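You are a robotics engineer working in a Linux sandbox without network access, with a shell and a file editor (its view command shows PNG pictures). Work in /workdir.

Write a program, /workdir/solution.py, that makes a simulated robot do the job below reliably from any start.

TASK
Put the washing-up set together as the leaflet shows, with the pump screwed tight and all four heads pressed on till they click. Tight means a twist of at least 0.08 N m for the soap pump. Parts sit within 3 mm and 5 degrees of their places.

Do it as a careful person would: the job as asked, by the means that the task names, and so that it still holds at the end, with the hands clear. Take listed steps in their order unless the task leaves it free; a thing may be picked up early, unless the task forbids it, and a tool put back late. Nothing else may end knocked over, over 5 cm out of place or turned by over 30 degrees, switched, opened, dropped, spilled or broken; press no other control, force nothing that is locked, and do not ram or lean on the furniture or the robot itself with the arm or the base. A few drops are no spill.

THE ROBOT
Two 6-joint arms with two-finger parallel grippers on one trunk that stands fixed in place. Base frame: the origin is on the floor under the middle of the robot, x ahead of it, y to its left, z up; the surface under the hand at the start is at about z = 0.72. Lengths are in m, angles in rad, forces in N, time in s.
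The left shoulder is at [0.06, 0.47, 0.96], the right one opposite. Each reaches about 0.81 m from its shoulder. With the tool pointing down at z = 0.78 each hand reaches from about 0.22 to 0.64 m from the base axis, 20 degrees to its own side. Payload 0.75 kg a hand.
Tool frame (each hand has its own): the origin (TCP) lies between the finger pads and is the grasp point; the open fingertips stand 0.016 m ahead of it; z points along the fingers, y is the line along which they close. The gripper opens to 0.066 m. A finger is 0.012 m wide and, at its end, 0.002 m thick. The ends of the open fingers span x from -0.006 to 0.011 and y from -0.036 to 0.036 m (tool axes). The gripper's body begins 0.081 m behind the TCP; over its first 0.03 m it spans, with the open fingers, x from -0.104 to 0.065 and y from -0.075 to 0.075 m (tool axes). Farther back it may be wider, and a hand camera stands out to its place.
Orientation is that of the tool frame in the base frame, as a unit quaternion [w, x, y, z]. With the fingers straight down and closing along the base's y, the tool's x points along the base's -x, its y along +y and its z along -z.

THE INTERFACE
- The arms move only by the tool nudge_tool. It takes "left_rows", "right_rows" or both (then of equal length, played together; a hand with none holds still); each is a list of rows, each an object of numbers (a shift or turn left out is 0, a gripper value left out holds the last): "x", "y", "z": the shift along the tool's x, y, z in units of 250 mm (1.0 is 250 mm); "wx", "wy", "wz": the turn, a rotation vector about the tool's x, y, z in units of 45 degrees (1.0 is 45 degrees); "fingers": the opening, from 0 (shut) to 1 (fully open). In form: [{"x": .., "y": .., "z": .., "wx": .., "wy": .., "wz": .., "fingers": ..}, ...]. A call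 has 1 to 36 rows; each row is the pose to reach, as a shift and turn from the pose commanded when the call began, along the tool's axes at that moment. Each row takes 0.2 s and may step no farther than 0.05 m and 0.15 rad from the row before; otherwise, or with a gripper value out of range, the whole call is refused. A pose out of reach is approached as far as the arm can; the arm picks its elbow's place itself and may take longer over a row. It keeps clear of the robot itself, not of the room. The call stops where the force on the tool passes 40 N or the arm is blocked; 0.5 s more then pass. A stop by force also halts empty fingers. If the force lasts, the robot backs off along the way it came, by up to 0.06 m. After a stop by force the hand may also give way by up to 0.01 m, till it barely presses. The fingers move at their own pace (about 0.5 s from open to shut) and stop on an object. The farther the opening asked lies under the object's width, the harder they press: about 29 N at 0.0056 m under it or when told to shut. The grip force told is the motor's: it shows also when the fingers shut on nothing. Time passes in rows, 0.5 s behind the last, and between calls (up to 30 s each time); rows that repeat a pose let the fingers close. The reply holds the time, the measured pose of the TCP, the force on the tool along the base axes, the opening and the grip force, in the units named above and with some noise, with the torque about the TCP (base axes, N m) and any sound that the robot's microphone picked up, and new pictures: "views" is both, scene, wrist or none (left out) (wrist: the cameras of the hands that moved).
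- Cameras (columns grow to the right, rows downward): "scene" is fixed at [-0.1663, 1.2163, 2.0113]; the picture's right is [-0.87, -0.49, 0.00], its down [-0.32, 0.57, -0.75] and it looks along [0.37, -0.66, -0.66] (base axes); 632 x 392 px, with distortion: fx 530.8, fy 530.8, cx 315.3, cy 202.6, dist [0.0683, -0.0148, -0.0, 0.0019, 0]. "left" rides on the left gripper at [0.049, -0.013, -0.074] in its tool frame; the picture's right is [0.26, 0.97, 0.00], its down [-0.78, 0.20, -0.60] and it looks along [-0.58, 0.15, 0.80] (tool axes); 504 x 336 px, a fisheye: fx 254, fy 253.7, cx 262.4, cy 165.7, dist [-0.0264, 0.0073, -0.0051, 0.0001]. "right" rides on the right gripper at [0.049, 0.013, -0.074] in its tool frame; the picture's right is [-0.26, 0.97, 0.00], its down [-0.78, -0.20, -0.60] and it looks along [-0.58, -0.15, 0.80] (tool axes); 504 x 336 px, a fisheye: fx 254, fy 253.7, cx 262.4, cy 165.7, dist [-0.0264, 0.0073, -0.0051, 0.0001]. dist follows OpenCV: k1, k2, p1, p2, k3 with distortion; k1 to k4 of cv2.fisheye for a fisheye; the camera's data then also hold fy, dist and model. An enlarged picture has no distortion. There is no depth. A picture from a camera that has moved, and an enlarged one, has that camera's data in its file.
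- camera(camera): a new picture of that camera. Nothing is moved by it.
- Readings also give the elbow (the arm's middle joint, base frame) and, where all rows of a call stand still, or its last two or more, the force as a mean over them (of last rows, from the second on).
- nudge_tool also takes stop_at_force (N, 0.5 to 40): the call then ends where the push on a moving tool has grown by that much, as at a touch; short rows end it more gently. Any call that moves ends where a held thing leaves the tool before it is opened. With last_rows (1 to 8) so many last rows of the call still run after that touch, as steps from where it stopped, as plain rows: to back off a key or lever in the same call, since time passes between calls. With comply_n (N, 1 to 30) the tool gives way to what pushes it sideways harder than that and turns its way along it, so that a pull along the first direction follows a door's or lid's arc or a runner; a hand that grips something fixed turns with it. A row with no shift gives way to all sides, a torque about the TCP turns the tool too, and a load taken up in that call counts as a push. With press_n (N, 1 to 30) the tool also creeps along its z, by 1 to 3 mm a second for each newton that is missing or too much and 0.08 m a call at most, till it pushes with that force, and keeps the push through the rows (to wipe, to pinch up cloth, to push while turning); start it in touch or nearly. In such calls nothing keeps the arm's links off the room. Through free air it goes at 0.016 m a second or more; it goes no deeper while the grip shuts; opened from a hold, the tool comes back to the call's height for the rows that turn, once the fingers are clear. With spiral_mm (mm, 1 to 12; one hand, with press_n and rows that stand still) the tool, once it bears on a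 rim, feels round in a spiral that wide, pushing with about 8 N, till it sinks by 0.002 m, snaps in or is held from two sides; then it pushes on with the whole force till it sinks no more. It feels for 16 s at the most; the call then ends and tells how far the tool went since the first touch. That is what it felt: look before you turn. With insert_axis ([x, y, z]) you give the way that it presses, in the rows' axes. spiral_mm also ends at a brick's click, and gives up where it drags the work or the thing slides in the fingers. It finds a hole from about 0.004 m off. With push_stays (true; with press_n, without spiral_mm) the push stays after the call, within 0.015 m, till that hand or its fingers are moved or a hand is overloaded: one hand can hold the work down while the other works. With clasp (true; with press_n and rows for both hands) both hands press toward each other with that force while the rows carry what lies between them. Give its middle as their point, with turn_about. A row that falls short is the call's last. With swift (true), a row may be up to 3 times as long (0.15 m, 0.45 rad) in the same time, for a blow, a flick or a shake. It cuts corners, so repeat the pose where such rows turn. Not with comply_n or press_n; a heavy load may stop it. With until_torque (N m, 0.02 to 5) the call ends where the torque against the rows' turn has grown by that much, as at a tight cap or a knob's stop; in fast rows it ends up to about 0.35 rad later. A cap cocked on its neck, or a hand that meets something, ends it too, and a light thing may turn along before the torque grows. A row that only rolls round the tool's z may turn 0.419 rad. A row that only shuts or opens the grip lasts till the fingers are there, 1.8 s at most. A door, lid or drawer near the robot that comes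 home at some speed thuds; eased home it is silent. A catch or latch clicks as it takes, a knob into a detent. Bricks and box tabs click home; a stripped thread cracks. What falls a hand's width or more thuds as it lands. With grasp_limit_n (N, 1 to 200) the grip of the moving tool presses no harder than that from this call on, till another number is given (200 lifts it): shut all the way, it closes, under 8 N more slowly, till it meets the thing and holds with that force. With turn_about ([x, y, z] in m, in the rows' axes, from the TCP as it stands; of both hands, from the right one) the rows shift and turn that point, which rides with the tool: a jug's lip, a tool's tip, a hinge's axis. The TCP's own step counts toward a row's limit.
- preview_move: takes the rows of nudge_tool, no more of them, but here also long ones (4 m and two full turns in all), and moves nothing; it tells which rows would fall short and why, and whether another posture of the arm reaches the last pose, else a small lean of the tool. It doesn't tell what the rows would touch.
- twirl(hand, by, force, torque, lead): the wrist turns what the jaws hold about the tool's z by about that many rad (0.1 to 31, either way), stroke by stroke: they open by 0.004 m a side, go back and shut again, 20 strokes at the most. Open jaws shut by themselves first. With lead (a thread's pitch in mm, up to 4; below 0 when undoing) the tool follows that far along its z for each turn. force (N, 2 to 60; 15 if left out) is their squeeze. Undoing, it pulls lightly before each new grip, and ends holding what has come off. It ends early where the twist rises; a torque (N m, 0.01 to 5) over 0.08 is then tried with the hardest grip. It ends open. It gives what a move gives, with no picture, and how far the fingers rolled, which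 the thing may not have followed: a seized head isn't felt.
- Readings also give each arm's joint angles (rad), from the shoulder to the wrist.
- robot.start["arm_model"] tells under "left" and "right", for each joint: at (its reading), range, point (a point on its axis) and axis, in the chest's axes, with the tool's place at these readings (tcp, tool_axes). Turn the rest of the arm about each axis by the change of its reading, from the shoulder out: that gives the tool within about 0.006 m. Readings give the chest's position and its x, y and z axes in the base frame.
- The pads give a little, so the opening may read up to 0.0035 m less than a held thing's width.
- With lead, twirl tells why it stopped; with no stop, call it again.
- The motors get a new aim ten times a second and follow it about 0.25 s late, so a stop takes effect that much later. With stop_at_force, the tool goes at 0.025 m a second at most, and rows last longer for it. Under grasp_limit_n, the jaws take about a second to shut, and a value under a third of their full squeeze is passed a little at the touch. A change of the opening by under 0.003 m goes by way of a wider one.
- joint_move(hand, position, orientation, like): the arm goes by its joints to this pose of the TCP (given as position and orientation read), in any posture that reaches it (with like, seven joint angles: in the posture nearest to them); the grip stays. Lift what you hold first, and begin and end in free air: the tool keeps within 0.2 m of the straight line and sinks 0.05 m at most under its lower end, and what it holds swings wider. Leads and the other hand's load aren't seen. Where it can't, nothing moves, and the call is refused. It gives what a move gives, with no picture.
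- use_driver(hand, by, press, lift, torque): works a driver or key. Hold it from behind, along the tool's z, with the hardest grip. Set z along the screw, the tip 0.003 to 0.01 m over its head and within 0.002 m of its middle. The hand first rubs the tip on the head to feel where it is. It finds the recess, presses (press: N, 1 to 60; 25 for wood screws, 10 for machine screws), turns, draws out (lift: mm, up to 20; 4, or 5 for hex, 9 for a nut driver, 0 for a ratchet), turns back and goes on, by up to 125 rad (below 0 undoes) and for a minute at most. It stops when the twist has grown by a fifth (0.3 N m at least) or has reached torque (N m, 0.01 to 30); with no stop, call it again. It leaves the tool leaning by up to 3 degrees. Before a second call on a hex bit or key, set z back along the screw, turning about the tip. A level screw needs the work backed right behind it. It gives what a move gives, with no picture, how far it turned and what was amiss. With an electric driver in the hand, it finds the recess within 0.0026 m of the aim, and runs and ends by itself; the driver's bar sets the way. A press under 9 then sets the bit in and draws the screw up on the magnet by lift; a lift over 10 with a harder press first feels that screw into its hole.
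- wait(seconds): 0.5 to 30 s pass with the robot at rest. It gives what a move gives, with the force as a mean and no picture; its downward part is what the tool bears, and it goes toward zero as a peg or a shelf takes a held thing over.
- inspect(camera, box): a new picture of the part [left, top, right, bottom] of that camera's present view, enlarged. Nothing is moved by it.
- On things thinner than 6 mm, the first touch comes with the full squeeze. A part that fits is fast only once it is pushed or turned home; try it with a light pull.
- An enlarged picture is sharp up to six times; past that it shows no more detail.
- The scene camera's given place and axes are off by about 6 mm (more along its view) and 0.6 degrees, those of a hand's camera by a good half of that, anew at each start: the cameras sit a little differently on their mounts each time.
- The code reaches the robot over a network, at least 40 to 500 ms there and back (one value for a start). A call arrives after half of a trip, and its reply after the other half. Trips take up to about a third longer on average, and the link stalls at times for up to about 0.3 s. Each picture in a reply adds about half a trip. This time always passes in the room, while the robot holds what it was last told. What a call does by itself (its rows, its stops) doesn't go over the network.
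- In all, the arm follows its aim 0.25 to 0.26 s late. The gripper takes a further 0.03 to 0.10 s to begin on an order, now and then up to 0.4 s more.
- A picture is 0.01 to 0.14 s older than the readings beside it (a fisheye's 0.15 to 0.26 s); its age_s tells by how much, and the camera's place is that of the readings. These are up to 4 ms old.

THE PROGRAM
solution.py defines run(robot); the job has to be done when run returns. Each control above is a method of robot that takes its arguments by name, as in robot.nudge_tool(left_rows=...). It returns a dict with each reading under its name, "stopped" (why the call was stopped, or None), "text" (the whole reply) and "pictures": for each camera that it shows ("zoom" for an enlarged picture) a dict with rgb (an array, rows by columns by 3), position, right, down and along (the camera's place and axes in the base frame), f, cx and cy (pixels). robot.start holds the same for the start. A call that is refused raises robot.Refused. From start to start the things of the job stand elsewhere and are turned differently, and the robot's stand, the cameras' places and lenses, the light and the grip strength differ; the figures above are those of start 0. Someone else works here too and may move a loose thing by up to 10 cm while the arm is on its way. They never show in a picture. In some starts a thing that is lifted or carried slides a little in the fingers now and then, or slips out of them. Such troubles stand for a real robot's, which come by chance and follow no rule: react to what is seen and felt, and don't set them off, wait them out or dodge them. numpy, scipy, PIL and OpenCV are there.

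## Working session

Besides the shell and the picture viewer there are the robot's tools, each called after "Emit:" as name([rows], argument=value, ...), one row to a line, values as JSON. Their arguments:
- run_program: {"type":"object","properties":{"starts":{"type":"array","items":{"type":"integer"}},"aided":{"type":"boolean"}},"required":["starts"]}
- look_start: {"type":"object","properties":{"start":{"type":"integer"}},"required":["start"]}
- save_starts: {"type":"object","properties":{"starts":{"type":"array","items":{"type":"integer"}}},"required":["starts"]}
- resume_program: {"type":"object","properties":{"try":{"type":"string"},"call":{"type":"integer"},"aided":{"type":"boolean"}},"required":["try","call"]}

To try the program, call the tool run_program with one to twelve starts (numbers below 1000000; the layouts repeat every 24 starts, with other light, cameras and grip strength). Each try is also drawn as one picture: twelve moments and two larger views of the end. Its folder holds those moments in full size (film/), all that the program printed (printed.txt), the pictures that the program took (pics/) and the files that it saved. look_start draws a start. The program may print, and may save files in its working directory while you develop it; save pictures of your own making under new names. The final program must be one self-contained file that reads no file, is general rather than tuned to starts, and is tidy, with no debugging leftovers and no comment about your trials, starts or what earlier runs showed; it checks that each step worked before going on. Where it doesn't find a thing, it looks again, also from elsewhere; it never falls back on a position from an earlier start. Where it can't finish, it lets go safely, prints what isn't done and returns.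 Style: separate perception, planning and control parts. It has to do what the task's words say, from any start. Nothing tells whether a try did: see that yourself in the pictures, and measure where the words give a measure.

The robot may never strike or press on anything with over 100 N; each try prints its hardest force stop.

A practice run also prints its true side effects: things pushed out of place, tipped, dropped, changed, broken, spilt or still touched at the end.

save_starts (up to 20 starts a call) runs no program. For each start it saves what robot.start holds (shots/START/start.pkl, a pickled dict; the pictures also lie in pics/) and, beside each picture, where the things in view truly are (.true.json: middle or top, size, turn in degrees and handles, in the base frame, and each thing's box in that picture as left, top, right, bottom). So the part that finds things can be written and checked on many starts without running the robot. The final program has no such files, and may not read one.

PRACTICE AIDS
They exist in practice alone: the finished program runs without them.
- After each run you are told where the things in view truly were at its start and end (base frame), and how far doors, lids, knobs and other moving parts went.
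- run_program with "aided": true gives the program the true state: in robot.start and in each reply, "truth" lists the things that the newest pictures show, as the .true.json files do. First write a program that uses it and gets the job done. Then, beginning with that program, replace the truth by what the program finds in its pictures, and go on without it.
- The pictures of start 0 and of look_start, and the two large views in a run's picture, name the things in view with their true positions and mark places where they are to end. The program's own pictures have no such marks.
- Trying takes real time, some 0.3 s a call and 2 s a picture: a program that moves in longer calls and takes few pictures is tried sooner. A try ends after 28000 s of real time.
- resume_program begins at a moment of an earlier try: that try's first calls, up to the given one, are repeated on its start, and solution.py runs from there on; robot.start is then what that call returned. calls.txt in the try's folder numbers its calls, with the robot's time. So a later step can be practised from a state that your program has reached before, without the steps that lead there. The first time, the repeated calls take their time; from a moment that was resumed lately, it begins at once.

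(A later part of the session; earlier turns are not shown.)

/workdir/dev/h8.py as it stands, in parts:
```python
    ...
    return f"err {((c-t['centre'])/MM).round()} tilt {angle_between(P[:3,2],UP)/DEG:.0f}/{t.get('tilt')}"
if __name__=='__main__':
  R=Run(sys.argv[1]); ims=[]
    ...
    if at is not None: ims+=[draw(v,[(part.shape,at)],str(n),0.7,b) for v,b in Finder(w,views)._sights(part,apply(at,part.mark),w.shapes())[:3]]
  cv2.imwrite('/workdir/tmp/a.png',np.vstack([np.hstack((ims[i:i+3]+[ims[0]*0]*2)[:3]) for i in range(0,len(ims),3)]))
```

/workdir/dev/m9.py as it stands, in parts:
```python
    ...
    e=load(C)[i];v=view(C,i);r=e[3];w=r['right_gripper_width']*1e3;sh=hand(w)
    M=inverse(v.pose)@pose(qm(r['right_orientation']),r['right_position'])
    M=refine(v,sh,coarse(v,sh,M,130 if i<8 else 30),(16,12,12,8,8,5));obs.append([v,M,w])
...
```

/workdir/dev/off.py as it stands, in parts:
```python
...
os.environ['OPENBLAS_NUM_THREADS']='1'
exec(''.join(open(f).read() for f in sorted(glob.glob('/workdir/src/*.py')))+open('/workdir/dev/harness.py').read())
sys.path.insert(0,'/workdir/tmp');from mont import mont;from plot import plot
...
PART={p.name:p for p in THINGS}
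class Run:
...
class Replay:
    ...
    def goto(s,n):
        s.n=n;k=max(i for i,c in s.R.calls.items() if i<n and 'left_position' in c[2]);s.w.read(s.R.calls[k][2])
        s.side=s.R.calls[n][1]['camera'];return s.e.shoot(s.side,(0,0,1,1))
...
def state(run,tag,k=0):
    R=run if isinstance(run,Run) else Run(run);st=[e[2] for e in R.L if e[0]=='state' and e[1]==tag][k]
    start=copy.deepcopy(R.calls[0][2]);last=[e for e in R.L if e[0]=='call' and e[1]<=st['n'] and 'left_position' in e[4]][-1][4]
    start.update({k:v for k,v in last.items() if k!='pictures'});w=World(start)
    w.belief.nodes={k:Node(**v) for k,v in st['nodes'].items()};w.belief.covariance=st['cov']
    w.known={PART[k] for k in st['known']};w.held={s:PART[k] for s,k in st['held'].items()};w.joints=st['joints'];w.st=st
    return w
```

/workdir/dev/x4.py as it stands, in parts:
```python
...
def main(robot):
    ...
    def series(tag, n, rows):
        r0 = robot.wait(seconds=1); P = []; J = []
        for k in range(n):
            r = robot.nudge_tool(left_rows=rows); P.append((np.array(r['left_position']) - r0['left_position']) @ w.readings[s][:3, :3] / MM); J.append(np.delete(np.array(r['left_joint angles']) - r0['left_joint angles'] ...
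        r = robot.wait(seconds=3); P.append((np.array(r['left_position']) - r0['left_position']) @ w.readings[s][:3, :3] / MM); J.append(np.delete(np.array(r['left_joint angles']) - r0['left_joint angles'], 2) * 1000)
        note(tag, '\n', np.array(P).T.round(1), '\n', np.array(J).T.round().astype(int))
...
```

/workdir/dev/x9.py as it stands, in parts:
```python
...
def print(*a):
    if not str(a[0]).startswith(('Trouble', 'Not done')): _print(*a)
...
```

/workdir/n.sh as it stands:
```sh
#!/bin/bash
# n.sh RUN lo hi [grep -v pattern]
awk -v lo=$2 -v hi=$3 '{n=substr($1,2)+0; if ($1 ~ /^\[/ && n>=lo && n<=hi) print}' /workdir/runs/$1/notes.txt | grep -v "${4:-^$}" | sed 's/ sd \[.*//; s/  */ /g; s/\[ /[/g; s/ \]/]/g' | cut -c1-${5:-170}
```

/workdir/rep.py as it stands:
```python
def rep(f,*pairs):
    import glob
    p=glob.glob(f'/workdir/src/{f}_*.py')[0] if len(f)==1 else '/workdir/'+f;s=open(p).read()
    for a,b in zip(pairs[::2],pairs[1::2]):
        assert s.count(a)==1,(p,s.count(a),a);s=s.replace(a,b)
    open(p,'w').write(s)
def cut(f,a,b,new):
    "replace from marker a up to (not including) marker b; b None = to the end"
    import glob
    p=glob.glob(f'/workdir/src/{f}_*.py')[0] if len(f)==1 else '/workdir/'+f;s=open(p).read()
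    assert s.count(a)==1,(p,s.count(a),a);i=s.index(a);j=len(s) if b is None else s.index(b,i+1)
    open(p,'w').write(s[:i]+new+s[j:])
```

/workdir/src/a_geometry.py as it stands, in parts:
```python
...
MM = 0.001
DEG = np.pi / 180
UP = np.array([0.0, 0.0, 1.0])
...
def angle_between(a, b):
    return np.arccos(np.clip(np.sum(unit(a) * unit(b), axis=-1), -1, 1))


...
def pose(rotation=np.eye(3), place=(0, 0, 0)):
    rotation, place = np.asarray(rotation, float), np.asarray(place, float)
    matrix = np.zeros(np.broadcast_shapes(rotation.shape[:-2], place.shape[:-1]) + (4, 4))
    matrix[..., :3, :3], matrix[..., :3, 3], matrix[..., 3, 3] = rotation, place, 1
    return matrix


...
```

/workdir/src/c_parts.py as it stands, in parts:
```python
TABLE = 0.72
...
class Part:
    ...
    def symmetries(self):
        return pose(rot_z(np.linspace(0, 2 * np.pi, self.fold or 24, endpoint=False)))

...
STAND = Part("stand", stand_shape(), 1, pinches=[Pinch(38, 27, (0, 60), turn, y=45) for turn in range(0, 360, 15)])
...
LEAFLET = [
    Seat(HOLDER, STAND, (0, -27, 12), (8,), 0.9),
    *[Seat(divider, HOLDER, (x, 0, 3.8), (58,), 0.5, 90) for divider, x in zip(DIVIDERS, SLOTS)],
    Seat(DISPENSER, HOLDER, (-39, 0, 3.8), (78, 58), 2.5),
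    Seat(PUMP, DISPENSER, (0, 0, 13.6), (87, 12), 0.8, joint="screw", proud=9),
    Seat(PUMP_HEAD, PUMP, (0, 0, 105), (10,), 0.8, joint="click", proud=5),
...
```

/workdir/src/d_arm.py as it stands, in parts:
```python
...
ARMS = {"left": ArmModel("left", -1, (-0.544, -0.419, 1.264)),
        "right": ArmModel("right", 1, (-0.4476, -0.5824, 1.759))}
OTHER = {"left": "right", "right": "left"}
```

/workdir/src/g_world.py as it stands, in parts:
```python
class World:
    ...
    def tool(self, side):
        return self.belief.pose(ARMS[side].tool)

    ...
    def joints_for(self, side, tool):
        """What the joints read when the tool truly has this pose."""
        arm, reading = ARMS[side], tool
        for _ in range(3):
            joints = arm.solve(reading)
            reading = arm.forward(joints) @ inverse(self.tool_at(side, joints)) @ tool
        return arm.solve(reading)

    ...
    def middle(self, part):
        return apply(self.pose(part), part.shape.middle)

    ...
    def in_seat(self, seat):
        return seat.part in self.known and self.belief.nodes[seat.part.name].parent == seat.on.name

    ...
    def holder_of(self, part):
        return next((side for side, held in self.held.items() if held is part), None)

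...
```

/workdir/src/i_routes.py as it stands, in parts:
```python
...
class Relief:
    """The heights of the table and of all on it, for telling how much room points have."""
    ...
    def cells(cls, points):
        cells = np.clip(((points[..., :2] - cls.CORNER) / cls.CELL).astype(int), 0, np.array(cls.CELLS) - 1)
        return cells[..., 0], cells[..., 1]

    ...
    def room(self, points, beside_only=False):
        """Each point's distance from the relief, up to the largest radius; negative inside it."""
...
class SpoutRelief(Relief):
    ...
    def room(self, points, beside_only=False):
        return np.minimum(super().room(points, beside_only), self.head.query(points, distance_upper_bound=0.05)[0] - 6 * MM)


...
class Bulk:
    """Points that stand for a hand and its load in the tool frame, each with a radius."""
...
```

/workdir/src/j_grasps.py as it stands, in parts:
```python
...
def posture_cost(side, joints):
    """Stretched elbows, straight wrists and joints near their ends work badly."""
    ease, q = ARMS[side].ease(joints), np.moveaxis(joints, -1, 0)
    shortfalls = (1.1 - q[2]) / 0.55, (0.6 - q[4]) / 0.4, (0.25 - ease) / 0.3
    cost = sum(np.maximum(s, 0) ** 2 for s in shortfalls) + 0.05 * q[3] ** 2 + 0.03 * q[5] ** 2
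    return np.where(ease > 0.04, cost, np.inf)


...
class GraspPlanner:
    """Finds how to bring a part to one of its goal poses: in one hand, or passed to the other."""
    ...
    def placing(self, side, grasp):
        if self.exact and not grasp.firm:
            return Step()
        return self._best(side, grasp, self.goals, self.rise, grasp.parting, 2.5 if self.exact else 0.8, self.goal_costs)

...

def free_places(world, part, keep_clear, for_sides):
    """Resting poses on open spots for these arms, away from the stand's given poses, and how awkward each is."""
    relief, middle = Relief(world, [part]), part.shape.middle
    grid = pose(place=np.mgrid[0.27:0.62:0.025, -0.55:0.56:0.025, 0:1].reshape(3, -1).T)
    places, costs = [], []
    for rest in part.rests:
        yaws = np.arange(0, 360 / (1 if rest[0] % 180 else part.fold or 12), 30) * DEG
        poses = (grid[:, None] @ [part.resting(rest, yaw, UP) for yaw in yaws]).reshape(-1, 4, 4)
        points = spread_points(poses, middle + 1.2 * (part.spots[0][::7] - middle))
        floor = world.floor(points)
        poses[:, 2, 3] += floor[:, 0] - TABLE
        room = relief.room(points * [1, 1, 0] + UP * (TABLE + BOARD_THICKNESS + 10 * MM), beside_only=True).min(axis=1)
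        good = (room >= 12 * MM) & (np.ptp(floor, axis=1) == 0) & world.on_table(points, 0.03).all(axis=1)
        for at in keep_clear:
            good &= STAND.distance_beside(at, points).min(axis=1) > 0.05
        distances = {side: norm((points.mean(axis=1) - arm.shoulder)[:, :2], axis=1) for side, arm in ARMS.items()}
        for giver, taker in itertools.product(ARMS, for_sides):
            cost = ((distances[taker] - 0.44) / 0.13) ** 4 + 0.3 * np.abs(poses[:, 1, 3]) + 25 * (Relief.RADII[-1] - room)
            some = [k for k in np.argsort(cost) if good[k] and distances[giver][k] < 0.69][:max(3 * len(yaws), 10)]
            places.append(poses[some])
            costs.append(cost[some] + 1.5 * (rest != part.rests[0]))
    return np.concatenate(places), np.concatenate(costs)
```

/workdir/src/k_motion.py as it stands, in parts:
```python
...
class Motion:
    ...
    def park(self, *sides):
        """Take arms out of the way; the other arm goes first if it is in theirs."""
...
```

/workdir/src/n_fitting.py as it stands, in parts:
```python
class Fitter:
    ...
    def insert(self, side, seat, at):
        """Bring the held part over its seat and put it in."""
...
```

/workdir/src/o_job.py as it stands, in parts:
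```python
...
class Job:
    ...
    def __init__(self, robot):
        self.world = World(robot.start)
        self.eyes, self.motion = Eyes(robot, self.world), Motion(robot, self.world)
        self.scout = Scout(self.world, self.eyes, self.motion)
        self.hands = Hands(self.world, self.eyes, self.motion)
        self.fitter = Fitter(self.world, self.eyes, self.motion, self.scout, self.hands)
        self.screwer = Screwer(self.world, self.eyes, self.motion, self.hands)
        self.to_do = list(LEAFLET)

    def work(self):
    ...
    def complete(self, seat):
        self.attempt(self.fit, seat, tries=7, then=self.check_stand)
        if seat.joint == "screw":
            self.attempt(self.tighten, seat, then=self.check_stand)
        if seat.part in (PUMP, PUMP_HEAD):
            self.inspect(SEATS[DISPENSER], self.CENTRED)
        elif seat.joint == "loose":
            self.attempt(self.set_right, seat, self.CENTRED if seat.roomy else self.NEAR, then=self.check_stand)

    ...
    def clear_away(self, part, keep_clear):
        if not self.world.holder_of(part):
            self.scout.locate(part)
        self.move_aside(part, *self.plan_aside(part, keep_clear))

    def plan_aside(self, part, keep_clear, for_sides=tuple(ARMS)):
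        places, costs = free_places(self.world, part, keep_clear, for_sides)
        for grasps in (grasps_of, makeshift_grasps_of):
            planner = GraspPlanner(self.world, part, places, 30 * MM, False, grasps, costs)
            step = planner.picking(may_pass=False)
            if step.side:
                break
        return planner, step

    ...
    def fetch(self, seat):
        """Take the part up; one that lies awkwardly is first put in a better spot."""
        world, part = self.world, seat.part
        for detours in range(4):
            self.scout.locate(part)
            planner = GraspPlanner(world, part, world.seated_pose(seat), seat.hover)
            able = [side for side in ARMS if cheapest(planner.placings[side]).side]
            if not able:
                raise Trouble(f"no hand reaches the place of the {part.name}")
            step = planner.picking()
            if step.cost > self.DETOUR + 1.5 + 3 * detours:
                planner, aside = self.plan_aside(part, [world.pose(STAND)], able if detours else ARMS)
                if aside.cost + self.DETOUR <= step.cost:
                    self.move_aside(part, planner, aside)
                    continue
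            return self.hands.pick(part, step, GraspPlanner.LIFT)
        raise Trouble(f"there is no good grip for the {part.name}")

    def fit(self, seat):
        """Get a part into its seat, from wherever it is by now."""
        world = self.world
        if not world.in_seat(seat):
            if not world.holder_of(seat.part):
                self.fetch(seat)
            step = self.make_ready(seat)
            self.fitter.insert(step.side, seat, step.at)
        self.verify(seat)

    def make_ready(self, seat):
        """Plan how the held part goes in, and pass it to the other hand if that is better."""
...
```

```bash
cd /workdir && grep -h "TEXT" runs/03*/notes.txt | grep -v "heard" | cut -c1-260 | sort | uniq -c | sort -rn | head; python - <<'E'
import sys; sys.path.insert(0,'/workdir/dev')
from off import *
np.set_printoptions(precision=3,suppress=True)
R=Run('036_start40')
for n in (779,780,781,789):
    c=R.calls[n]
    if 'left_position' in c[2]: print(n,c[2]['left_position'],c[2]['left_joint angles'],c[2]['left_elbow'],c[2]['right_position'])
print([ (e[1],e[2]['n']) for e in R.L if e[0]=='state'][-40:-20])
k=[e[2]['n'] for e in R.L if e[0]=='state' and e[1]=='stand'].index(781)
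w=state(R,'stand',k); print(w.joints, w.tool('left'), w.held)
E
./n.sh 036_start40 788 822 "see\|view\|FIND" 150
```

```text
      1 [780] TEXT nudge_tool None ["left hand out of reach, approached as far as the arm can: row 23 (row 23: the arm would meet the robot's body; short by 0.017 m and 0.035 rad)"]
      1 [352] TEXT nudge_tool stopped in row 15 (left hand): the held thing left the tool; the commanded pose is now the measured one ['stopped in row 15 (left hand): the held thing left the tool; the commanded pose is now the measured one']
      1 [201] TEXT nudge_tool stopped in row 15 (left hand): the held thing left the tool; the commanded pose is now the measured one ['stopped in row 15 (left hand): the held thing left the tool; the commanded pose is now the measured one']
      1 [195] TEXT nudge_tool stopped in row 1 (left hand): the held thing left the tool; the commanded pose is now the measured one ['stopped in row 1 (left hand): the held thing left the tool; the commanded pose is now the measured one']
      1 [194] TEXT nudge_tool stopped in row 21 (left hand): the held thing left the tool; the commanded pose is now the measured one ['stopped in row 21 (left hand): the held thing left the tool; the commanded pose is now the measured one']
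      1 [137] TEXT nudge_tool stopped in row 8 (left hand): the held thing left the tool; the commanded pose is now the measured one ['stopped in row 8 (left hand): the held thing left the tool; the commanded pose is now the measured one']
      1 [112] TEXT nudge_tool stopped in row 10 (left hand): the held thing left the tool; the commanded pose is now the measured one ['stopped in row 10 (left hand): the held thing left the tool; the commanded pose is now the measured one']
780 [0.2611, 0.0864, 0.7886] [1.363, 0.819, 0.0, 1.438, -0.637, 1.407, 2.33] [0.114, 0.2161, 1.122] [0.3991, -0.4026, 1.1115]
781 [0.2635, 0.0874, 0.7889] [1.358, 0.82, 0.0, 1.436, -0.644, 1.41, 2.328] [0.1152, 0.2159, 1.1209] [0.399, -0.4025, 1.1115]
789 [0.3996, 0.4011, 1.1077] [0.199, -0.168, 0.0, 1.613, 0.002, 1.496, -0.003] [0.0688, 0.468, 1.2659] [0.2716, 0.0026, 0.9312]
[('stand', 81), ('holder', 107), ('stand', 131), ('divider 1', 182), ('divider 2', 229), ('stand', 258), ('dispenser', 317), ('stand', 350), ('pump', 432), ('stand', 456)]
[788] ROUTE left None 1.25
[788] TROUBLE an arm has no free way to where it should go
[789] line l miss [0.28 -0.11 -0.05] [-0. 0. -0.] z 1107.89 F [6.3, -1.0, 4.7]
[795] PLAN pump head aside 2.2 l p[0 0 12] a50 t32
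[796] ROUTE left None 1.43
[796] TROUBLE an arm has no free way to where it should go
[797] line l miss [0.52 -0.25 -0.1] [-0.1 -0.1 -0.5] z 1107.31 F [-3.2, 0.9, -3.3]
[803] PLAN pump head aside 2.2 l p[0 0 12] a50 t32
[804] ROUTE left None 1.31
[804] TROUBLE an arm has no free way to where it should go
[805] line l miss [0.08 0. -0.17] [-0. 0. -0.1] z 1107.9 F [-1.6, 0.3, -0.2]
[811] PLAN pump head aside 2.2 l p[0 0 12] a50 t32
[812] ROUTE left None 1.28
[812] TROUBLE an arm has no free way to where it should go
[813] line l miss [0.06 -0.05 -0.18] [-0. 0. -0.] z 1108.6 F [-0.8, 0.8, -0.4]
[813] FAILED pump head an arm has no free way to where it should go
[813] PLAN pump head aside 2.2 l p[0 0 12] a50 t32
[814] ROUTE left None 1.4
[814] TROUBLE an arm has no free way to where it should go
[815] line l miss [0.14 -0.03 -0.1] [-0. 0. -0.] z 1108.7 F [0.2, 0.4, -0.3]
[815] STATE blue block cpu 328 real 1845
[819] PLAN blue block exact 0.3 l p[0 0 72] a0 t0
[821] TEXT nudge_tool None ['heard: thud']Traceback (most recent call last):
  File "<stdin>", line 9, in <module>
ValueError: 781 is not in list
```

```bash
cd /workdir && ./n.sh 036_start53 149 163 "see\|line\|view\|lower" 130; ./n.sh 036_start53 700 812 "see\|line\|view\|lower\|grip left" 130;  ./n.sh 036_start48 232 251 "see\|line\|view\|lower" 130; ./n.sh 036_start48 665 720 "see\|line\|view\|lower\|stand" 130; ./n.sh 036_start50 272 291 "see\|line\|view\|lower" 130; ./n.sh 036_start40 884 903 "see\|line\|view\|lower" 130; cat dev/h2.py
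```

```text
[149] grip left 0.0 -> 0.0 24.4
[149] INJECT fell [([0.649, 0.127, 0.73], 180)]
[149] TROUBLE injected drop
[150] grip left 29.5 -> 30.0 0.0
[159] FIND pump head 4 0.58 [642 143 740] tilt 180 yaw -163 true-err [-6. 6. 0.] tilt 180 yaw -164.0
[163] FIND pump head 2 0.49 [641 143 741] tilt 180 yaw -163 true-err [-7. 6. 1.] tilt 180 yaw -164.0
[163] PLAN pump head aside none
[163] PLAN pump head aside none
[163] TROUBLE the pump head cannot be gripped where it lies
[703] FIND pump head 2 0.48 [501 477 739] tilt 180 yaw 120 true-err [-5. 7. -1.] tilt 180 yaw 119.0
[703] PLAN pump head exact none
[703] PLAN pump head aside 4.0 l p[0 0 12] a180 t1
[724] CAUGHT to -40.0 h -0.75 lat [-2.24 0.76 0.]
[730] FIND pump head 2 0.42 [474 345 749] tilt 180 yaw 29 true-err [-4. 6. -0.] tilt 180 yaw 29.0
[730] PLAN pump head exact none
[730] PLAN pump head aside 4.3 l p[0 0 12] a180 t0
[751] CAUGHT to -40.0 h -0.66 lat [-1.88 1.26 0.]
[757] FIND pump head 2 0.43 [474 344 749] tilt 180 yaw 29 true-err [-4. 6. -0.] tilt 180 yaw 29.0
[757] PLAN pump head exact none
[757] PLAN pump head aside 4.3 l p[0 0 12] a180 t0
[780] CAUGHT to -40.0 h -0.65 lat [-2.54 -0.13 0.]
[786] FIND pump head 2 0.42 [474 345 749] tilt 180 yaw 28 true-err [-4. 5. -0.] tilt 180 yaw 28.0
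[786] PLAN pump head exact none
[786] PLAN pump head aside 4.4 l p[0 0 12] a180 t0
[807] CAUGHT to -40.0 h -0.96 lat [-2.67 1.71 0.]
[809] TROUBLE there is no good grip for the pump head
[810] STATE stand cpu 248 real 1686
[232] grip left 11.0 -> 10.9 0.1
[234] STATE stand cpu 59 real 481
[238] FIND stand 2 0.64 [346 43 720] tilt 0 yaw 117 true-err [2. -0. 1.] tilt 0 yaw 117.0
[246] FIND divider 2 4 0.45 [426 105 721] tilt 90 yaw 33 true-err [-4. 3. 0.] tilt 90 yaw 33.0
[250] FIND divider 2 2 0.36 [427 105 722] tilt 90 yaw 33 true-err [-3. 3. 1.] tilt 90 yaw 33.0
[250] FIND divider 2 2 0.3 [427 105 722] tilt 90 yaw 33 true-err [-3. 3. 1.] tilt 90 yaw 33.0
[250] PLAN divider 2 exact none
[250] PLAN divider 2 aside none
[250] PLAN divider 2 aside none
[250] TROUBLE the divider 2 cannot be gripped where it lies
[251] STATE stand cpu 97 real 592
[665] grip left 29.5 -> 30.0 0.2
[679] FIND pump head 4 0.58 [679 141 720] tilt 0 yaw 164 true-err [1. -3. -0.] tilt 0 yaw 163.0
[683] FIND pump head 2 0.5 [678 141 720] tilt 0 yaw 165 true-err [-1. -2. 0.] tilt 0 yaw 163.0
[683] PLAN pump head exact none
[683] PLAN pump head aside none
[683] PLAN pump head aside none
[683] TROUBLE the pump head cannot be gripped where it lies
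[692] FIND pump head 2 0.48 [678 141 720] tilt 0 yaw 165 true-err [-1. -2. -0.] tilt 0 yaw 163.0
[692] PLAN pump head exact none
[692] PLAN pump head aside none
[692] PLAN pump head aside none
[692] TROUBLE the pump head cannot be gripped where it lies
[701] FIND pump head 2 0.5 [678 141 720] tilt 1 yaw 165 true-err [-0. -2. 0.] tilt 0 yaw 163.0
[701] PLAN pump head exact none
[701] PLAN pump head aside none
[701] PLAN pump head aside none
[701] TROUBLE the pump head cannot be gripped where it lies
[710] FIND pump head 2 0.5 [678 142 720] tilt 1 yaw 165 true-err [-1. -2. 0.] tilt 0 yaw 163.0
[710] PLAN pump head exact none
[710] PLAN pump head aside none
[710] PLAN pump head aside 5.5 l p[1 -10 18] a40 t41
[710] ROUTE left 18 1.16
[717] grip left 0.0 -> 41.3 32.9
[272] grip left 11.0 -> 11.0 0.1
[274] STATE stand cpu 106 real 631
[278] FIND stand 2 0.54 [332 -28 721] tilt 0 yaw 76 true-err [3. -1. 2.] tilt 0 yaw 76.0
[287] FIND divider 2 4 0.38 [630 62 732] tilt 95 yaw -55 true-err [5. 6. 2.] tilt 95 yaw 125.0
[287] FIND divider 2 4 0.36 [630 62 732] tilt 95 yaw -55 true-err [5. 6. 3.] tilt 95 yaw 125.0
[291] FIND divider 2 2 0.37 [631 62 730] tilt 95 yaw -55 true-err [6. 5. -0.] tilt 95 yaw 125.0
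[291] FIND divider 2 2 0.31 [631 62 729] tilt 95 yaw 125 true-err [6. 5. -0.] tilt 95 yaw 125.0
[291] PLAN divider 2 exact none
[291] PLAN divider 2 aside none
[291] PLAN divider 2 aside none
[291] TROUBLE the divider 2 cannot be gripped where it lies
[884] grip left 37.0 -> 37.1 0.1
[886] STATE stand cpu 355 real 1993
[890] FIND stand 2 0.61 [343 -13 720] tilt 0 yaw -146 true-err [-1. -1. 1.] tilt 0 yaw -146.0
[899] FIND pink block 4 0.72 [668 290 748] tilt 99 yaw -2 true-err [-2. 2. 1.] tilt 98 yaw 0.0
[903] FIND pink block 2 0.81 [667 290 748] tilt 98 yaw -0 true-err [-2. 2. 1.] tilt 98 yaw 0.0
[903] PLAN pink block exact none
[903] PLAN pink block aside none
[903] PLAN pink block aside none
[903] TROUBLE the pink block cannot be gripped where it lies
import sys; sys.path.insert(0,'/workdir/dev')
from off import *
def desc(st):
    if not st.side: return 'none'
    T = st.at @ st.grasp.hold; p = apply(st.grasp.hold, PINCH_POINT) / MM
    return f"{st.cost:.1f}{st.side[0]} z{p[2]:.0f} a{angle_between(st.grasp.hold[:3,2],-UP)/DEG:.0f} t{angle_between(T[:3,2],-UP)/DEG:.0f}"
for r in runs(sys.argv[1]):
    R=Run(r); out=[]
    for tag in sys.argv[2:]:
        try: w=state(R,tag)
        except IndexError: continue
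        seat=SEATS[PART[tag]]
        if seat.part not in w.known: continue
        t=time.time(); p=GraspPlanner(w,seat.part,w.seated_pose(seat),seat.hover); st=p.picking()
        out.append(f"{tag[:6]} {desc(st)} [{desc(cheapest(p.placings['left']))} | {desc(cheapest(p.placings['right']))}] {time.time()-t:.0f}s")
    print(r,' ; '.join(out))
```

```bash
cd /workdir && cat src/n_fitting.py
```

```text
class Fitter:
    """Lowers held parts into their seats, feeling by the arm's lag whether they catch."""

    FEELING = ((0, 0), (0, 0), (1, 0), (-1, 0), (0, 1), (0, -1))

    def __init__(self, world, eyes, motion, scout, hands):
        self.world, self.eyes, self.motion, self.scout, self.hands = world, eyes, motion, scout, hands

    def track(self, side, goal, end=0.0):
        part = self.world.held[side]
        hold = self.hands.grasp_of(side).hold
        return Track(side, part.nearest_like(goal, self.world.pose(part)) @ hold, goal[:3, 2], apply(inverse(hold), UP * end))

    def set_down(self, side, at):
        """Put the held part on the table; by touch alone if it is not clear how it sits in the fingers."""
        part = self.world.held[side]
        height = 30 * MM if self.eyes.look(side, part)[0] else 80 * MM
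        self.motion.travel({side: shift(z=height) @ at @ self.hands.grasp_of(side).hold})
        step = 10 * MM if self.eyes.look(side, part)[0] else 4 * MM
        track = replace(self.track(side, at), axis=UP)
        if self.motion.advance(track, 5 * MM, step):
            self.motion.advance(track, -40 * MM, 3 * MM)
        self.hands.let_go(side)

    def insert(self, side, seat, at):
        """Bring the held part over its seat and put it in."""
        self.motion.park(OTHER[side])
        self.motion.travel({side: shift(z=seat.hover) @ at @ self.hands.grasp_of(side).hold})
        self._sight(side, seat)
        clicks = self.motion.clicks
        for ledge in seat.ledges:
            self._pass_ledge(side, seat, ledge)
        if seat.joint == "click":
            self._press(side, seat, clicks)
        elif seat.joint == "loose":
            self._bed(side, seat)
        self._release(side, seat)

    def adjust(self, side, seat):
        """Centre a part that has been gripped in its seat."""
        self.motion.line(side, self.track(side, self.world.seated_pose(seat)).at(3 * MM))
        self.motion.learn(side)
        self._sight(side, seat)
        self._bed(side, seat)
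        self._release(side, seat)

    def _sight(self, side, seat):
        """Let the other hand's camera measure the held part against its seat, and stay there to watch."""
        world = self.world
        self.hands.check_hold(side)
        for part in (seat.on, seat.part):
            world.belief.loosen(part.name, 0.1 * world.jump(part))
        home = self.track(side, world.seated_pose(seat)).home
        seen = self.scout.watch(OTHER[side], seat, [home, home @ shift(z=-self.hands.grasps[side].back)])
        if seen.min() < 1:
            raise Trouble(f"the {(seat.on, seat.part)[seen.argmin()].name} is not seen where it should be")

    def _look_again(self, side, seat):
        self.hands.check_hold(side)
        self.eyes.look(OTHER[side], seat.on, seat.part, focus=self.scout.joint_of(seat))

    def _pass_ledge(self, side, seat, ledge):
        world, motion, through = self.world, self.motion, max(ledge - 4, seat.proud + 0.3) * MM
        entered = (ledge - 1.5) * MM if seat.joint == "click" else through + 1.5 * MM
        for offset in self.FEELING:
            goal = world.seated_pose(seat) @ shift(*np.multiply(offset, seat.play * MM))
            track = self.track(side, goal, (seat.ledges[0] - ledge) * MM)
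            motion.advance(track, (ledge + 5) * MM, 12 * MM)
            motion.centre(track, (ledge + 3) * MM, (0.6 + 0.3 * seat.play) * MM)
            if motion.advance(track, through, 3 * MM) or motion.height(track) < entered or self._wedged(side, seat, track):
                return
        raise Trouble(f"the {seat.part.name} does not go in")

    def _wedged(self, side, seat, track):
        """Lift a part that has caught. If what it goes on comes along, the part has entered it and goes back down."""
        world, motion = self.world, self.motion
        height, below = motion.height(track), replace(world.belief.nodes[seat.on.name])
        motion.relax(side)
        motion.rise(side, 10 * MM)
        self._look_again(side, seat)
        if (world.belief.nodes[seat.on.name].local - below.local)[2, 3] < 5 * MM:
            return False
        motion.advance(track, height, 4 * MM)
        world.put(seat.on, below.local, spread(0.7, 0.7), below.parent)
        return True

    def _bed(self, side, seat):
        """Lower a loose part that has entered its seat the rest of the way, and centre it there."""
        world, motion = self.world, self.motion
        motion.advance(self.track(side, world.seated_pose(seat)), 8 * MM, 12 * MM)
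        self._look_again(side, seat)
        track = self.track(side, world.seated_pose(seat))
        if seat.roomy:
            motion.advance(track, 4 * MM, 4 * MM)
            motion.centre(track, 2.5 * MM, 0.7 * MM, 14)
        else:
            motion.centre(track, 5 * MM, 1 * MM, 4 * (seat.play > 1))
            motion.advance(track, 0.3 * MM, 3 * MM)
        if motion.height(track) > (7 if seat.roomy else 3.5) * MM:
            raise Trouble(f"the {seat.part.name} does not go all the way down")

    def _press(self, side, seat, clicks):
        """Push harder and harder till a click is heard, and then once more."""
        world, motion, arm, servo = self.world, self.motion, ARMS[side], self.motion.servos[side]
        track = self.track(side, world.seated_pose(seat))
        motion.advance(track, 0, 3 * MM)
        for force in (4, 9, 14, 19, 24):
            clicked = motion.clicks > clicks
            servo.push = arm.jacobian(world.joints[side], track.point).T @ (-force * track.axis) / arm.STIFFNESS
            motion.play({side: [servo.wanted] * 2})
            if clicked:
                break
        motion.relax(side)
        if motion.clicks == clicks:
            raise Trouble(f"the {seat.part.name} does not click")

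    def _release(self, side, seat):
        self.world.settle(seat, seat.proud * MM if seat.joint == "screw" else 0.0)
        self.hands.let_go(side)


class Screwer:
    """Screws the pump on by its collar, from straight above, in strokes of the wrist."""

    GRASP = Grasp(shift(z=COLLAR_EDGE + 21.5 * MM) @ pose(rot_y(np.pi)), 31 * MM, 50 * MM, 0, True)
    LEAD = 3 * MM / (2 * np.pi)
    FIRST_ROLL, STROKE = -2.6, 5.3
    SNUG, TIGHT = 0.08, 0.19            # N m beyond the wrist's own friction
    SQUEEZES = (20, 20, 20, 22, 25, 29, 29, 29)

    def __init__(self, world, eyes, motion, hands):
        self.world, self.eyes, self.motion, self.hands = world, eyes, motion, hands

    def plan(self):
        return GraspPlanner(self.world, PUMP, self.world.pose(PUMP), 0, grasps=lambda _: [self.GRASP]).picking(0, False)

    def screw(self, seat, step):
        world, side = self.world, step.side
        self.hands.reach_as_planned(PUMP, step)
        for squeeze in self.SQUEEZES:
            self._wind_back(side)
            turned, tight = self._stroke(side, squeeze)
            self.motion.relax(side)
            self.motion.grip(side, self.GRASP.opening)
            height = (world.pose(PUMP) - world.seated_pose(seat))[2, 3] - self.LEAD * turned
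            world.belief.loosen(DISPENSER.name, spread((1.5, 1.5, 0), (0, 0, 6)))
            world.settle(seat, max(height, 0))
            if tight:
                return self.hands.let_go(side)
        raise Trouble("the pump does not get tight")

    def _joints(self, side, height, roll):
        """The joints with the tool so much higher, and the wrist at this angle."""
        joints = self.world.joints_for(side, shift(z=height) @ self.world.tool(side))
        return np.r_[joints[:5], roll * ARMS[side].sign]

    def _wind_back(self, side):
        world, motion = self.world, self.motion
        motion.rise(side, 10 * MM)
        motion.swing(side, self._joints(side, 0, self.FIRST_ROLL - 0.12))
        motion.learn(side)
        if not all(self.eyes.look(side, DISPENSER, PUMP)):
            raise Trouble("the pump is not on the dispenser")
        tool = world.tool(side)
        home = pose(rot_between(tool[:3, 2], -UP) @ tool[:3, :3], (world.pose(PUMP) @ self.GRASP.hold)[:3, 3])
        track = Track(side, home, UP, PINCH_POINT * UP)
        motion.centre(track, 4 * MM, 1 * MM, 3)
        motion.advance(track, 0.5 * MM, 5 * MM)
        motion.relax(side)

    def _stroke(self, side, squeeze):
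        """Grip and turn as far as the wrist goes, slowly once the pump is snug; tells how far, and if it is tight."""
        motion = self.motion
        first, last = (self._joints(side, -self.LEAD * turn, self.FIRST_ROLL + turn) for turn in (0, self.STROKE))
        motion.swing(side, first)
        idle, start = motion.reply[f"{side}_moment"][2], self.world.tool(side)
        motion.grip(side, 0, 6, grasp_limit_n=squeeze)
        if not self.hands.grips(side):
            raise Trouble("the fingers did not get hold of the pump")
        turned = twist = drift = 0.0
        while turned < self.STROKE and twist < self.TIGHT and drift < 4.5 * MM:
            turned = min(turned + (0.08 if twist > self.SNUG or turned < 0.2 else 0.32), self.STROKE)
            motion.swing(side, first + (last - first) * turned / self.STROKE)
            twist = motion.reply[f"{side}_moment"][2] - idle
            drift = norm(motion.miss(side, start, PINCH_POINT * UP)[:2])
        return turned, twist >= self.TIGHT
```

```bash
cd /workdir && cat > dev/i1.py <<'E'
# why can't it be gripped: RUN n part
import sys; sys.path.insert(0,'/workdir/dev')
from off import *
np.set_printoptions(precision=2,suppress=True)
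def state_after(R,n):
    S=[e for e in R.L if e[0]=='state']; e=next(e for e in S if e[2]['n']>=n)
    return state(R,e[1],[x[2]['n'] for x in S if x[1]==e[1]].index(e[2]['n']))
if __name__=='__main__':
  ims=[]
  for arg in sys.argv[1:]:
    r,n,name=arg.split(':'); R=Run(r); w=state_after(R,int(n)); part=PART[name]
    places,costs=free_places(w,part,[w.pose(STAND)],ARMS); print(arg,w.middle(part),'places',len(places))
    p=GraspPlanner(w,part,places,.03,False,makeshift_grasps_of,costs)
    for side in ARMS:
        rows=[]
        for g in p.grasps:
            T=w.pose(part)@part.symmetries@g.hold
            for t in T:
                q=w.joints_for(side,t); pc=posture_cost(side,q)
                if np.isfinite(pc) and t[2,2]<.05: rows.append((Bulk(side,g.opening).room(p.relief,t[None])[0]/MM,float(pc),angle_between(t[:3,2],-UP)/DEG,g.width/MM,p.placing(side,g).cost if len(rows)<400 else -1))
        print(side,len(rows)); print(np.array(sorted(rows,reverse=True)[:3]))
    h=Relief(w).layers[...,0]; c=Relief.cells(w.middle(part)); im=np.clip((h[c[0]-90:c[0]+90,c[1]-90:c[1]+90]-TABLE)/.08,0,1)[::-1,::-1]**.5*255
    ims.append(cv2.resize(im.astype('uint8'),None,fx=1.5,fy=1.5))
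  cv2.imwrite('/workdir/tmp/a.png',np.hstack(ims))
E
python dev/i1.py "036_start40:903:pink block" "036_start48:250:divider 2" "036_start50:291:divider 2" "036_start48:683:pump head" "036_start34:939:teal head"
```

```text
036_start40:903:pink block [0.71 0.28 0.74] places 360
left 144
[[13.94  0.58 32.41 46.    2.22]
 [13.68  1.14 42.38 46.    2.38]
 [12.12  0.17 35.27 46.    2.62]]
right 0
[]
036_start48:250:divider 2 [0.45 0.07 0.72] places 216
left 116
[[-9.5   0.17 47.81 52.8    inf]
 [-9.6   0.64 27.38 52.8    inf]
 [-9.61  0.63 27.38 52.8    inf]]
right 31
[[-27.81   0.49  61.66   3.      inf]
 [-29.65   0.46  61.86   3.      inf]
 [-37.14   0.53  61.66   3.      inf]]
036_start50:291:divider 2 [0.6  0.04 0.73] places 216
left 19
[[-20.04   0.69  54.21   3.      inf]
 [-20.38   0.88  54.21   3.      inf]
 [-20.54   1.44  55.07   3.      inf]]
right 0
[]
036_start48:683:pump head [0.68 0.15 0.73] places 720
left 21
[[ 0.66  0.65 40.58 43.    0.65]
 [ 0.24  1.19 50.58 43.    0.86]
 [ 0.21  0.77 40.78 21.5   2.29]]
right 0
[]
036_start34:939:teal head [ 0.32 -0.01  0.78] places 224
left 1886
[[-12.55   0.76  31.16  36.    -1.  ]
 [-12.59   0.13  34.59  36.    -1.  ]
 [-12.78   0.15  39.88  36.    -1.  ]]
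right 3554
[[-12.55   0.22  31.16  36.    -1.  ]
 [-16.09   0.91  15.06  36.    -1.  ]
 [-17.41   0.03  12.    36.      inf]]
```

View /workdir/tmp/a.png

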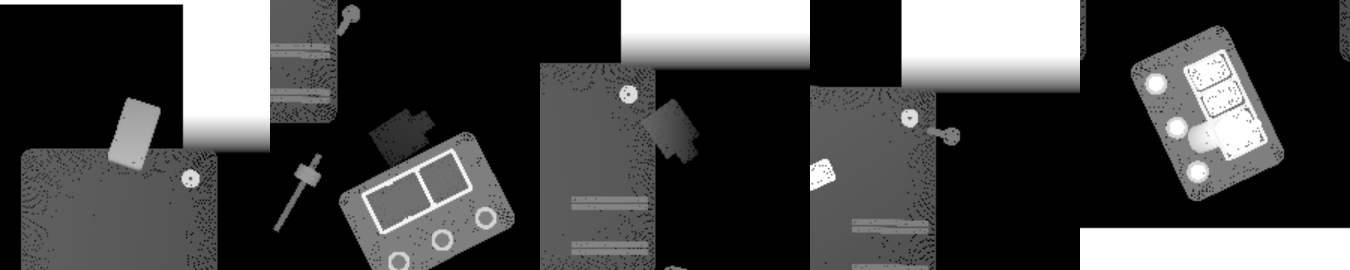

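```bash
cd /workdir && ls -d runs/02[6-9]* runs/03[0-5]* | wc -l; for d in runs/02[6-9]* runs/03[0-5]*; do grep -H "left the tool\|thud" $d/notes.txt 2>/dev/null | grep TEXT | cut -c6-75; done; for d in runs/036*; do grep -B0 "slid in the\|INJECT put" $d/notes.txt | awk -v d=$d '/INJECT/{i=1;next} {if(!i) print d, $0; i=0}'; done
```

```text
45
028_start17/notes.txt:[325] TEXT nudge_tool stopped in row 2 (left han
032_start13/notes.txt:[195] TEXT nudge_tool stopped in row 1 (left han
032_start8/notes.txt:[137] TEXT nudge_tool stopped in row 8 (left hand
033_start10/notes.txt:[194] TEXT nudge_tool stopped in row 21 (left ha
033_start11/notes.txt:[201] TEXT nudge_tool stopped in row 15 (left ha
035_start28/notes.txt:[352] TEXT nudge_tool stopped in row 15 (left ha
runs/036_start35 [187] TROUBLE the holder slid in the fingers
runs/036_start35 --
runs/036_start35 [300] TROUBLE the divider 1 slid in the fingers
runs/036_start35 --
runs/036_start35 [434] TROUBLE the divider 2 slid in the fingers
runs/036_start36 [336] TROUBLE the dispenser slid in the fingers
runs/036_start36 --
runs/036_start36 [370] TROUBLE the dispenser slid in the fingers
runs/036_start36 --
runs/036_start36 [1025] TROUBLE the orange handle slid in the fingers
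runs/036_start40 [349] TROUBLE the dispenser slid in the fingers
runs/036_start40 --
runs/036_start40 [721] TROUBLE the pump head slid in the fingers
runs/036_start40 --
runs/036_start40 [1032] TROUBLE the orange handle slid in the fingers
runs/036_start48 [326] TROUBLE the dispenser slid in the fingers
runs/036_start48 --
runs/036_start48 [910] TROUBLE the pink block slid in the fingers
runs/036_start48 --
runs/036_start48 [1159] TROUBLE the purple handle slid in the fingers
runs/036_start50 [954] TROUBLE the orange handle slid in the fingers
runs/036_start51 [186] TROUBLE the holder slid in the fingers
runs/036_start51 --
runs/036_start51 [554] TROUBLE the pump slid in the fingers
runs/036_start51 --
runs/036_start51 [922] TROUBLE the blue block slid in the fingers
runs/036_start51 --
runs/036_start51 [1197] TROUBLE the orange handle slid in the fingers
runs/036_start51 --
runs/036_start51 [1413] TROUBLE the purple head slid in the fingers
runs/036_start53 [1526] TROUBLE the blue block slid in the fingers
```

```bash
cd /workdir && for x in 028_start17:325 032_start13:195 032_start8:137 033_start10:194 033_start11:201 035_start28:352 036_start35:187 036_start36:370; do r=${x%:*}; n=${x#*:}; echo "== $x: $(./n.sh $r 0 $n | grep 'STATE\|PLAN' | tail -1)  grips so far: $(./n.sh $r 0 $n | grep -c 'grip [a-z]* 0.0')"; ./n.sh $r $((n-22)) $n "view\|ROUTE\|line\|lower" 110 | tail -6; done
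```

```text
== 028_start17:325: [315] PLAN pump exact 2.2 l p[0 0 85] a40 t48  grips so far: 7
[315] PLAN pump exact 2.2 l p[0 0 85] a40 t48
[317] see l pump q 0.65 sur 7.93 d [-0.73 -0.59 0.82 0.65 -0.9 0.86]
[322] see l pump q 0.76 sur 1.95 d [-0.11 -1.12 0.14 0.38 -0.16 -0.17]
[323] grip left 0.0 -> 29.5 32.6
[325] TEXT nudge_tool stopped in row 2 (left hand): the held thing left the tool; the commanded pose is now th
[325] TROUBLE a move ended early: stopped in row 2 (left hand): the held thing left the tool; the commanded po
== 032_start13:195: [180] PLAN holder aside 1.1 l p[67 0 51] a20 t20  grips so far: 5
[188] grip left 0.0 -> 2.3 26.7
[191] see l holder q 0.76 sur 0.74 d [-0.49 0.34 -0.44 -0.39 0.3 0.21]
[192] see l holder q 0.76 sur 0.04 d [-0.01 0.02 -0.01 -0.01 0.03 -0.]
[194] see l holder q 0.55 sur 45.71 d [0.22 -10.12 -16.86 -7.49 0.83 -6.89]
[195] TEXT nudge_tool stopped in row 1 (left hand): the held thing left the tool; the commanded pose is now th
[195] TROUBLE a move ended early: stopped in row 1 (left hand): the held thing left the tool; the commanded po
== 032_start8:137: [123] PLAN holder exact 1.3 l p[0 0 46] a30 t30  grips so far: 3
[131] see l holder q 0.66 sur 0.67 d [-0.22 0.27 -0.46 0.08 0.25 0.12]
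[132] grip left 0.0 -> 59.2 33.0
[135] see l holder q 0.65 sur 2.58 d [1.29 -0.56 0.02 -0.01 0. 0.31]
[136] see l holder q 0.65 sur 0.24 d [0.15 -0.07 -0.1 0.01 -0.02 -0.01]
[137] TEXT nudge_tool stopped in row 8 (left hand): the held thing left the tool; the commanded pose is now th
[137] TROUBLE a move ended early: stopped in row 8 (left hand): the held thing left the tool; the commanded po
== 033_start10:194: [181] PLAN holder exact 0.3 l p[0 0 46] a0 t5  grips so far: 3
[188] see l holder q 0.63 sur 1.18 d [-0.52 0.09 0.26 0.1 0.72 0.14]
[189] grip left 0.0 -> 59.1 32.8
[192] see l holder q 0.67 sur 39.78 d [0.4 0.28 -16.84 0.22 -0.2 0.12]
[193] see l holder q 0.66 sur 1.2 d [0.06 -0.2 -0.51 0.01 0.03 0.02]
[194] TEXT nudge_tool stopped in row 21 (left hand): the held thing left the tool; the commanded pose is now t
[194] TROUBLE a move ended early: stopped in row 21 (left hand): the held thing left the tool; the commanded p
== 033_start11:201: [189] PLAN holder exact 0.1 l p[0 0 46] a0 t0  grips so far: 5
[195] see l holder q 0.64 sur 0.21 d [0.3 -0.1 -0.03 0. -0.05 -0.12]
[196] grip left 0.0 -> 59.2 33.1
[199] see l holder q 0.63 sur 4.54 d [0.38 -0.46 -16.07 -0.65 0.06 0.18]
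[200] see l holder q 0.64 sur 1.17 d [0.21 0.16 0.1 0.11 -0.15 0.]
[201] TEXT nudge_tool stopped in row 15 (left hand): the held thing left the tool; the commanded pose is now t
[201] TROUBLE a move ended early: stopped in row 15 (left hand): the held thing left the tool; the commanded p
== 035_start28:352: [338] PLAN dispenser exact 0.8 l p[0 0 73] a30 t30  grips so far: 9
[346] see l dispenser q 0.81 sur 0.35 d [0.09 -0.28 0.31 -0.06 0.09 0.07]
[347] grip left 0.0 -> 47.5 20.0
[350] see l dispenser q 0.6 sur 14.05 d [-3.5 2.21 -28.13 0.62 0.62 -0.02]
[351] see l dispenser q 0.78 sur 0.38 d [1.07 -0.08 -1. -0.24 -1.14 0.4]
[352] TEXT nudge_tool stopped in row 15 (left hand): the held thing left the tool; the commanded pose is now t
[352] TROUBLE a move ended early: stopped in row 15 (left hand): the held thing left the tool; the commanded p
== 036_start35:187: [157] PLAN holder aside 2.3 l p[67 0 51] a40 t34  grips so far: 4
[165] see l holder q 0.67 sur 8.75 d [-0.39 0.44 0.22 -0.18 -2.66 0.69]
[167] grip left 0.0 -> 2.2 21.5
[170] see l holder q 0.72 sur 11.89 d [-5.09 -4.32 -0.43 0.33 -2.87 -0.37]
[185] CAUGHT to -10.0 h -1.65 lat [-1.59 0.16 0.]
[186] grip left 10.5 -> 10.4 0.4
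[187] TROUBLE the holder slid in the fingers
== 036_start36:370: [346] PLAN dispenser exact 2.0 l p[0 0 45] a100 t10  grips so far: 9
[354] see l dispenser q 0.82 sur 3.13 d [-0.18 0.32 -1.46 0.09 -0.27 -0.14]
[355] grip left 0.0 -> 47.3 33.5
[358] see l dispenser q 0.78 sur 31.24 d [-0.08 -0.04 -14.79 -0.19 -0.44 -0.14]
[368] CAUGHT to -10.0 h 0.74 lat [-1.7 0.85 0.]
[369] grip left 56.0 -> 56.4 0.3
[370] TROUBLE the dispenser slid in the fingers
```

```bash
cd /workdir && python - <<'E'
from rep import *
rep('n','''        part = self.world.held[side]
        height = 30 * MM if''','''        part = self.world.held[side]
        self.motion.park(OTHER[side])
        height = 30 * MM if''')
rep('j','''def free_places(world, part, keep_clear, for_sides):
    """Resting poses on open spots for these arms, away from the stand's given poses, and how awkward each is."""
''','''def free_places(world, part, keep_clear, for_sides, righting):
    """Resting poses on open spots for these arms, away from the stand's given poses, and how awkward each is.

    Righting is the cost of each quarter turn that the part then still lacks to its best way of lying.
    """
''','np.mgrid[0.27:0.62:0.025','np.mgrid[0.295:0.62:0.025',
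'''cost[some] + 1.5 * (rest != part.rests[0]))''','''cost[some] + righting * np.ceil(abs(rest[0] - part.rests[0][0]) / 90))''')
rep('o','''    def plan_aside(self, part, keep_clear, for_sides=tuple(ARMS)):
        places, costs = free_places(self.world, part, keep_clear, for_sides)''','''    def plan_aside(self, part, keep_clear, for_sides=tuple(ARMS), righting=1.5):
        places, costs = free_places(self.world, part, keep_clear, for_sides, righting)''',
'''                planner, aside = self.plan_aside(part, [world.pose(STAND)], able if detours else ARMS)
''','''                planner, aside = self.plan_aside(part, [world.pose(STAND)], able if detours else ARMS,
                                                 1.5 if step.side else 1.5 + 3 * detours)
''',
'''        if not world.in_seat(seat):
            if not world.holder_of(seat.part):
                self.fetch(seat)
''','''        if not world.in_seat(seat):
            if world.holder_of(seat.part) and self.tries_in_hand >= 3:
                self.clear_away(seat.part, [world.pose(STAND)])
            if not world.holder_of(seat.part):
                self.tries_in_hand = 0
                self.fetch(seat)
            self.tries_in_hand += 1
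''','''"""Get a part into its seat, from wherever it is by now."""''','''"""Get a part into its seat, from wherever it is by now; one that will not go in is taken up anew."""''',
'''        self.to_do = list(LEAFLET)
''','''        self.to_do, self.tries_in_hand = list(LEAFLET), 0
''','tries=7, then','tries=8, then')
E
cat dev/h5.py
```

```text
import sys; sys.path.insert(0,'/workdir/dev')
from off import *
exec(open('/workdir/dev/h2.py').read().split('for r in runs')[0].split('import *')[1])
class J(Job):
    def __init__(s,w): s.world=w
for r in runs(sys.argv[1]):
  R=Run(r)
  for tag in sys.argv[2:]:
    w=state(R,tag); seat=SEATS[PART[tag]]; part=seat.part; j=J(w); out=[]
    for detours in range(4):
        planner=GraspPlanner(w,part,w.seated_pose(seat),seat.hover); able=[s for s in ARMS if cheapest(planner.placings[s]).side]
        step=planner.picking(); out.append(desc(step))
        if step.cost>3.5+3*detours:
            p,aside=j.plan_aside(part,[w.pose(STAND)],able if detours else ARMS)
            if aside.cost+2<=step.cost and aside.side:
                pl=p.placing(aside.side,aside.grasp); out.append(f'aside {desc(aside)} -> {(pl.at[:2,3]/MM).round()} tilt {angle_between(pl.at[:3,2],UP)/DEG:.0f}'); w.put(part,pl.at,spread(1,1)); continue
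        break
    print(r,tag,' ; '.join(out))
```

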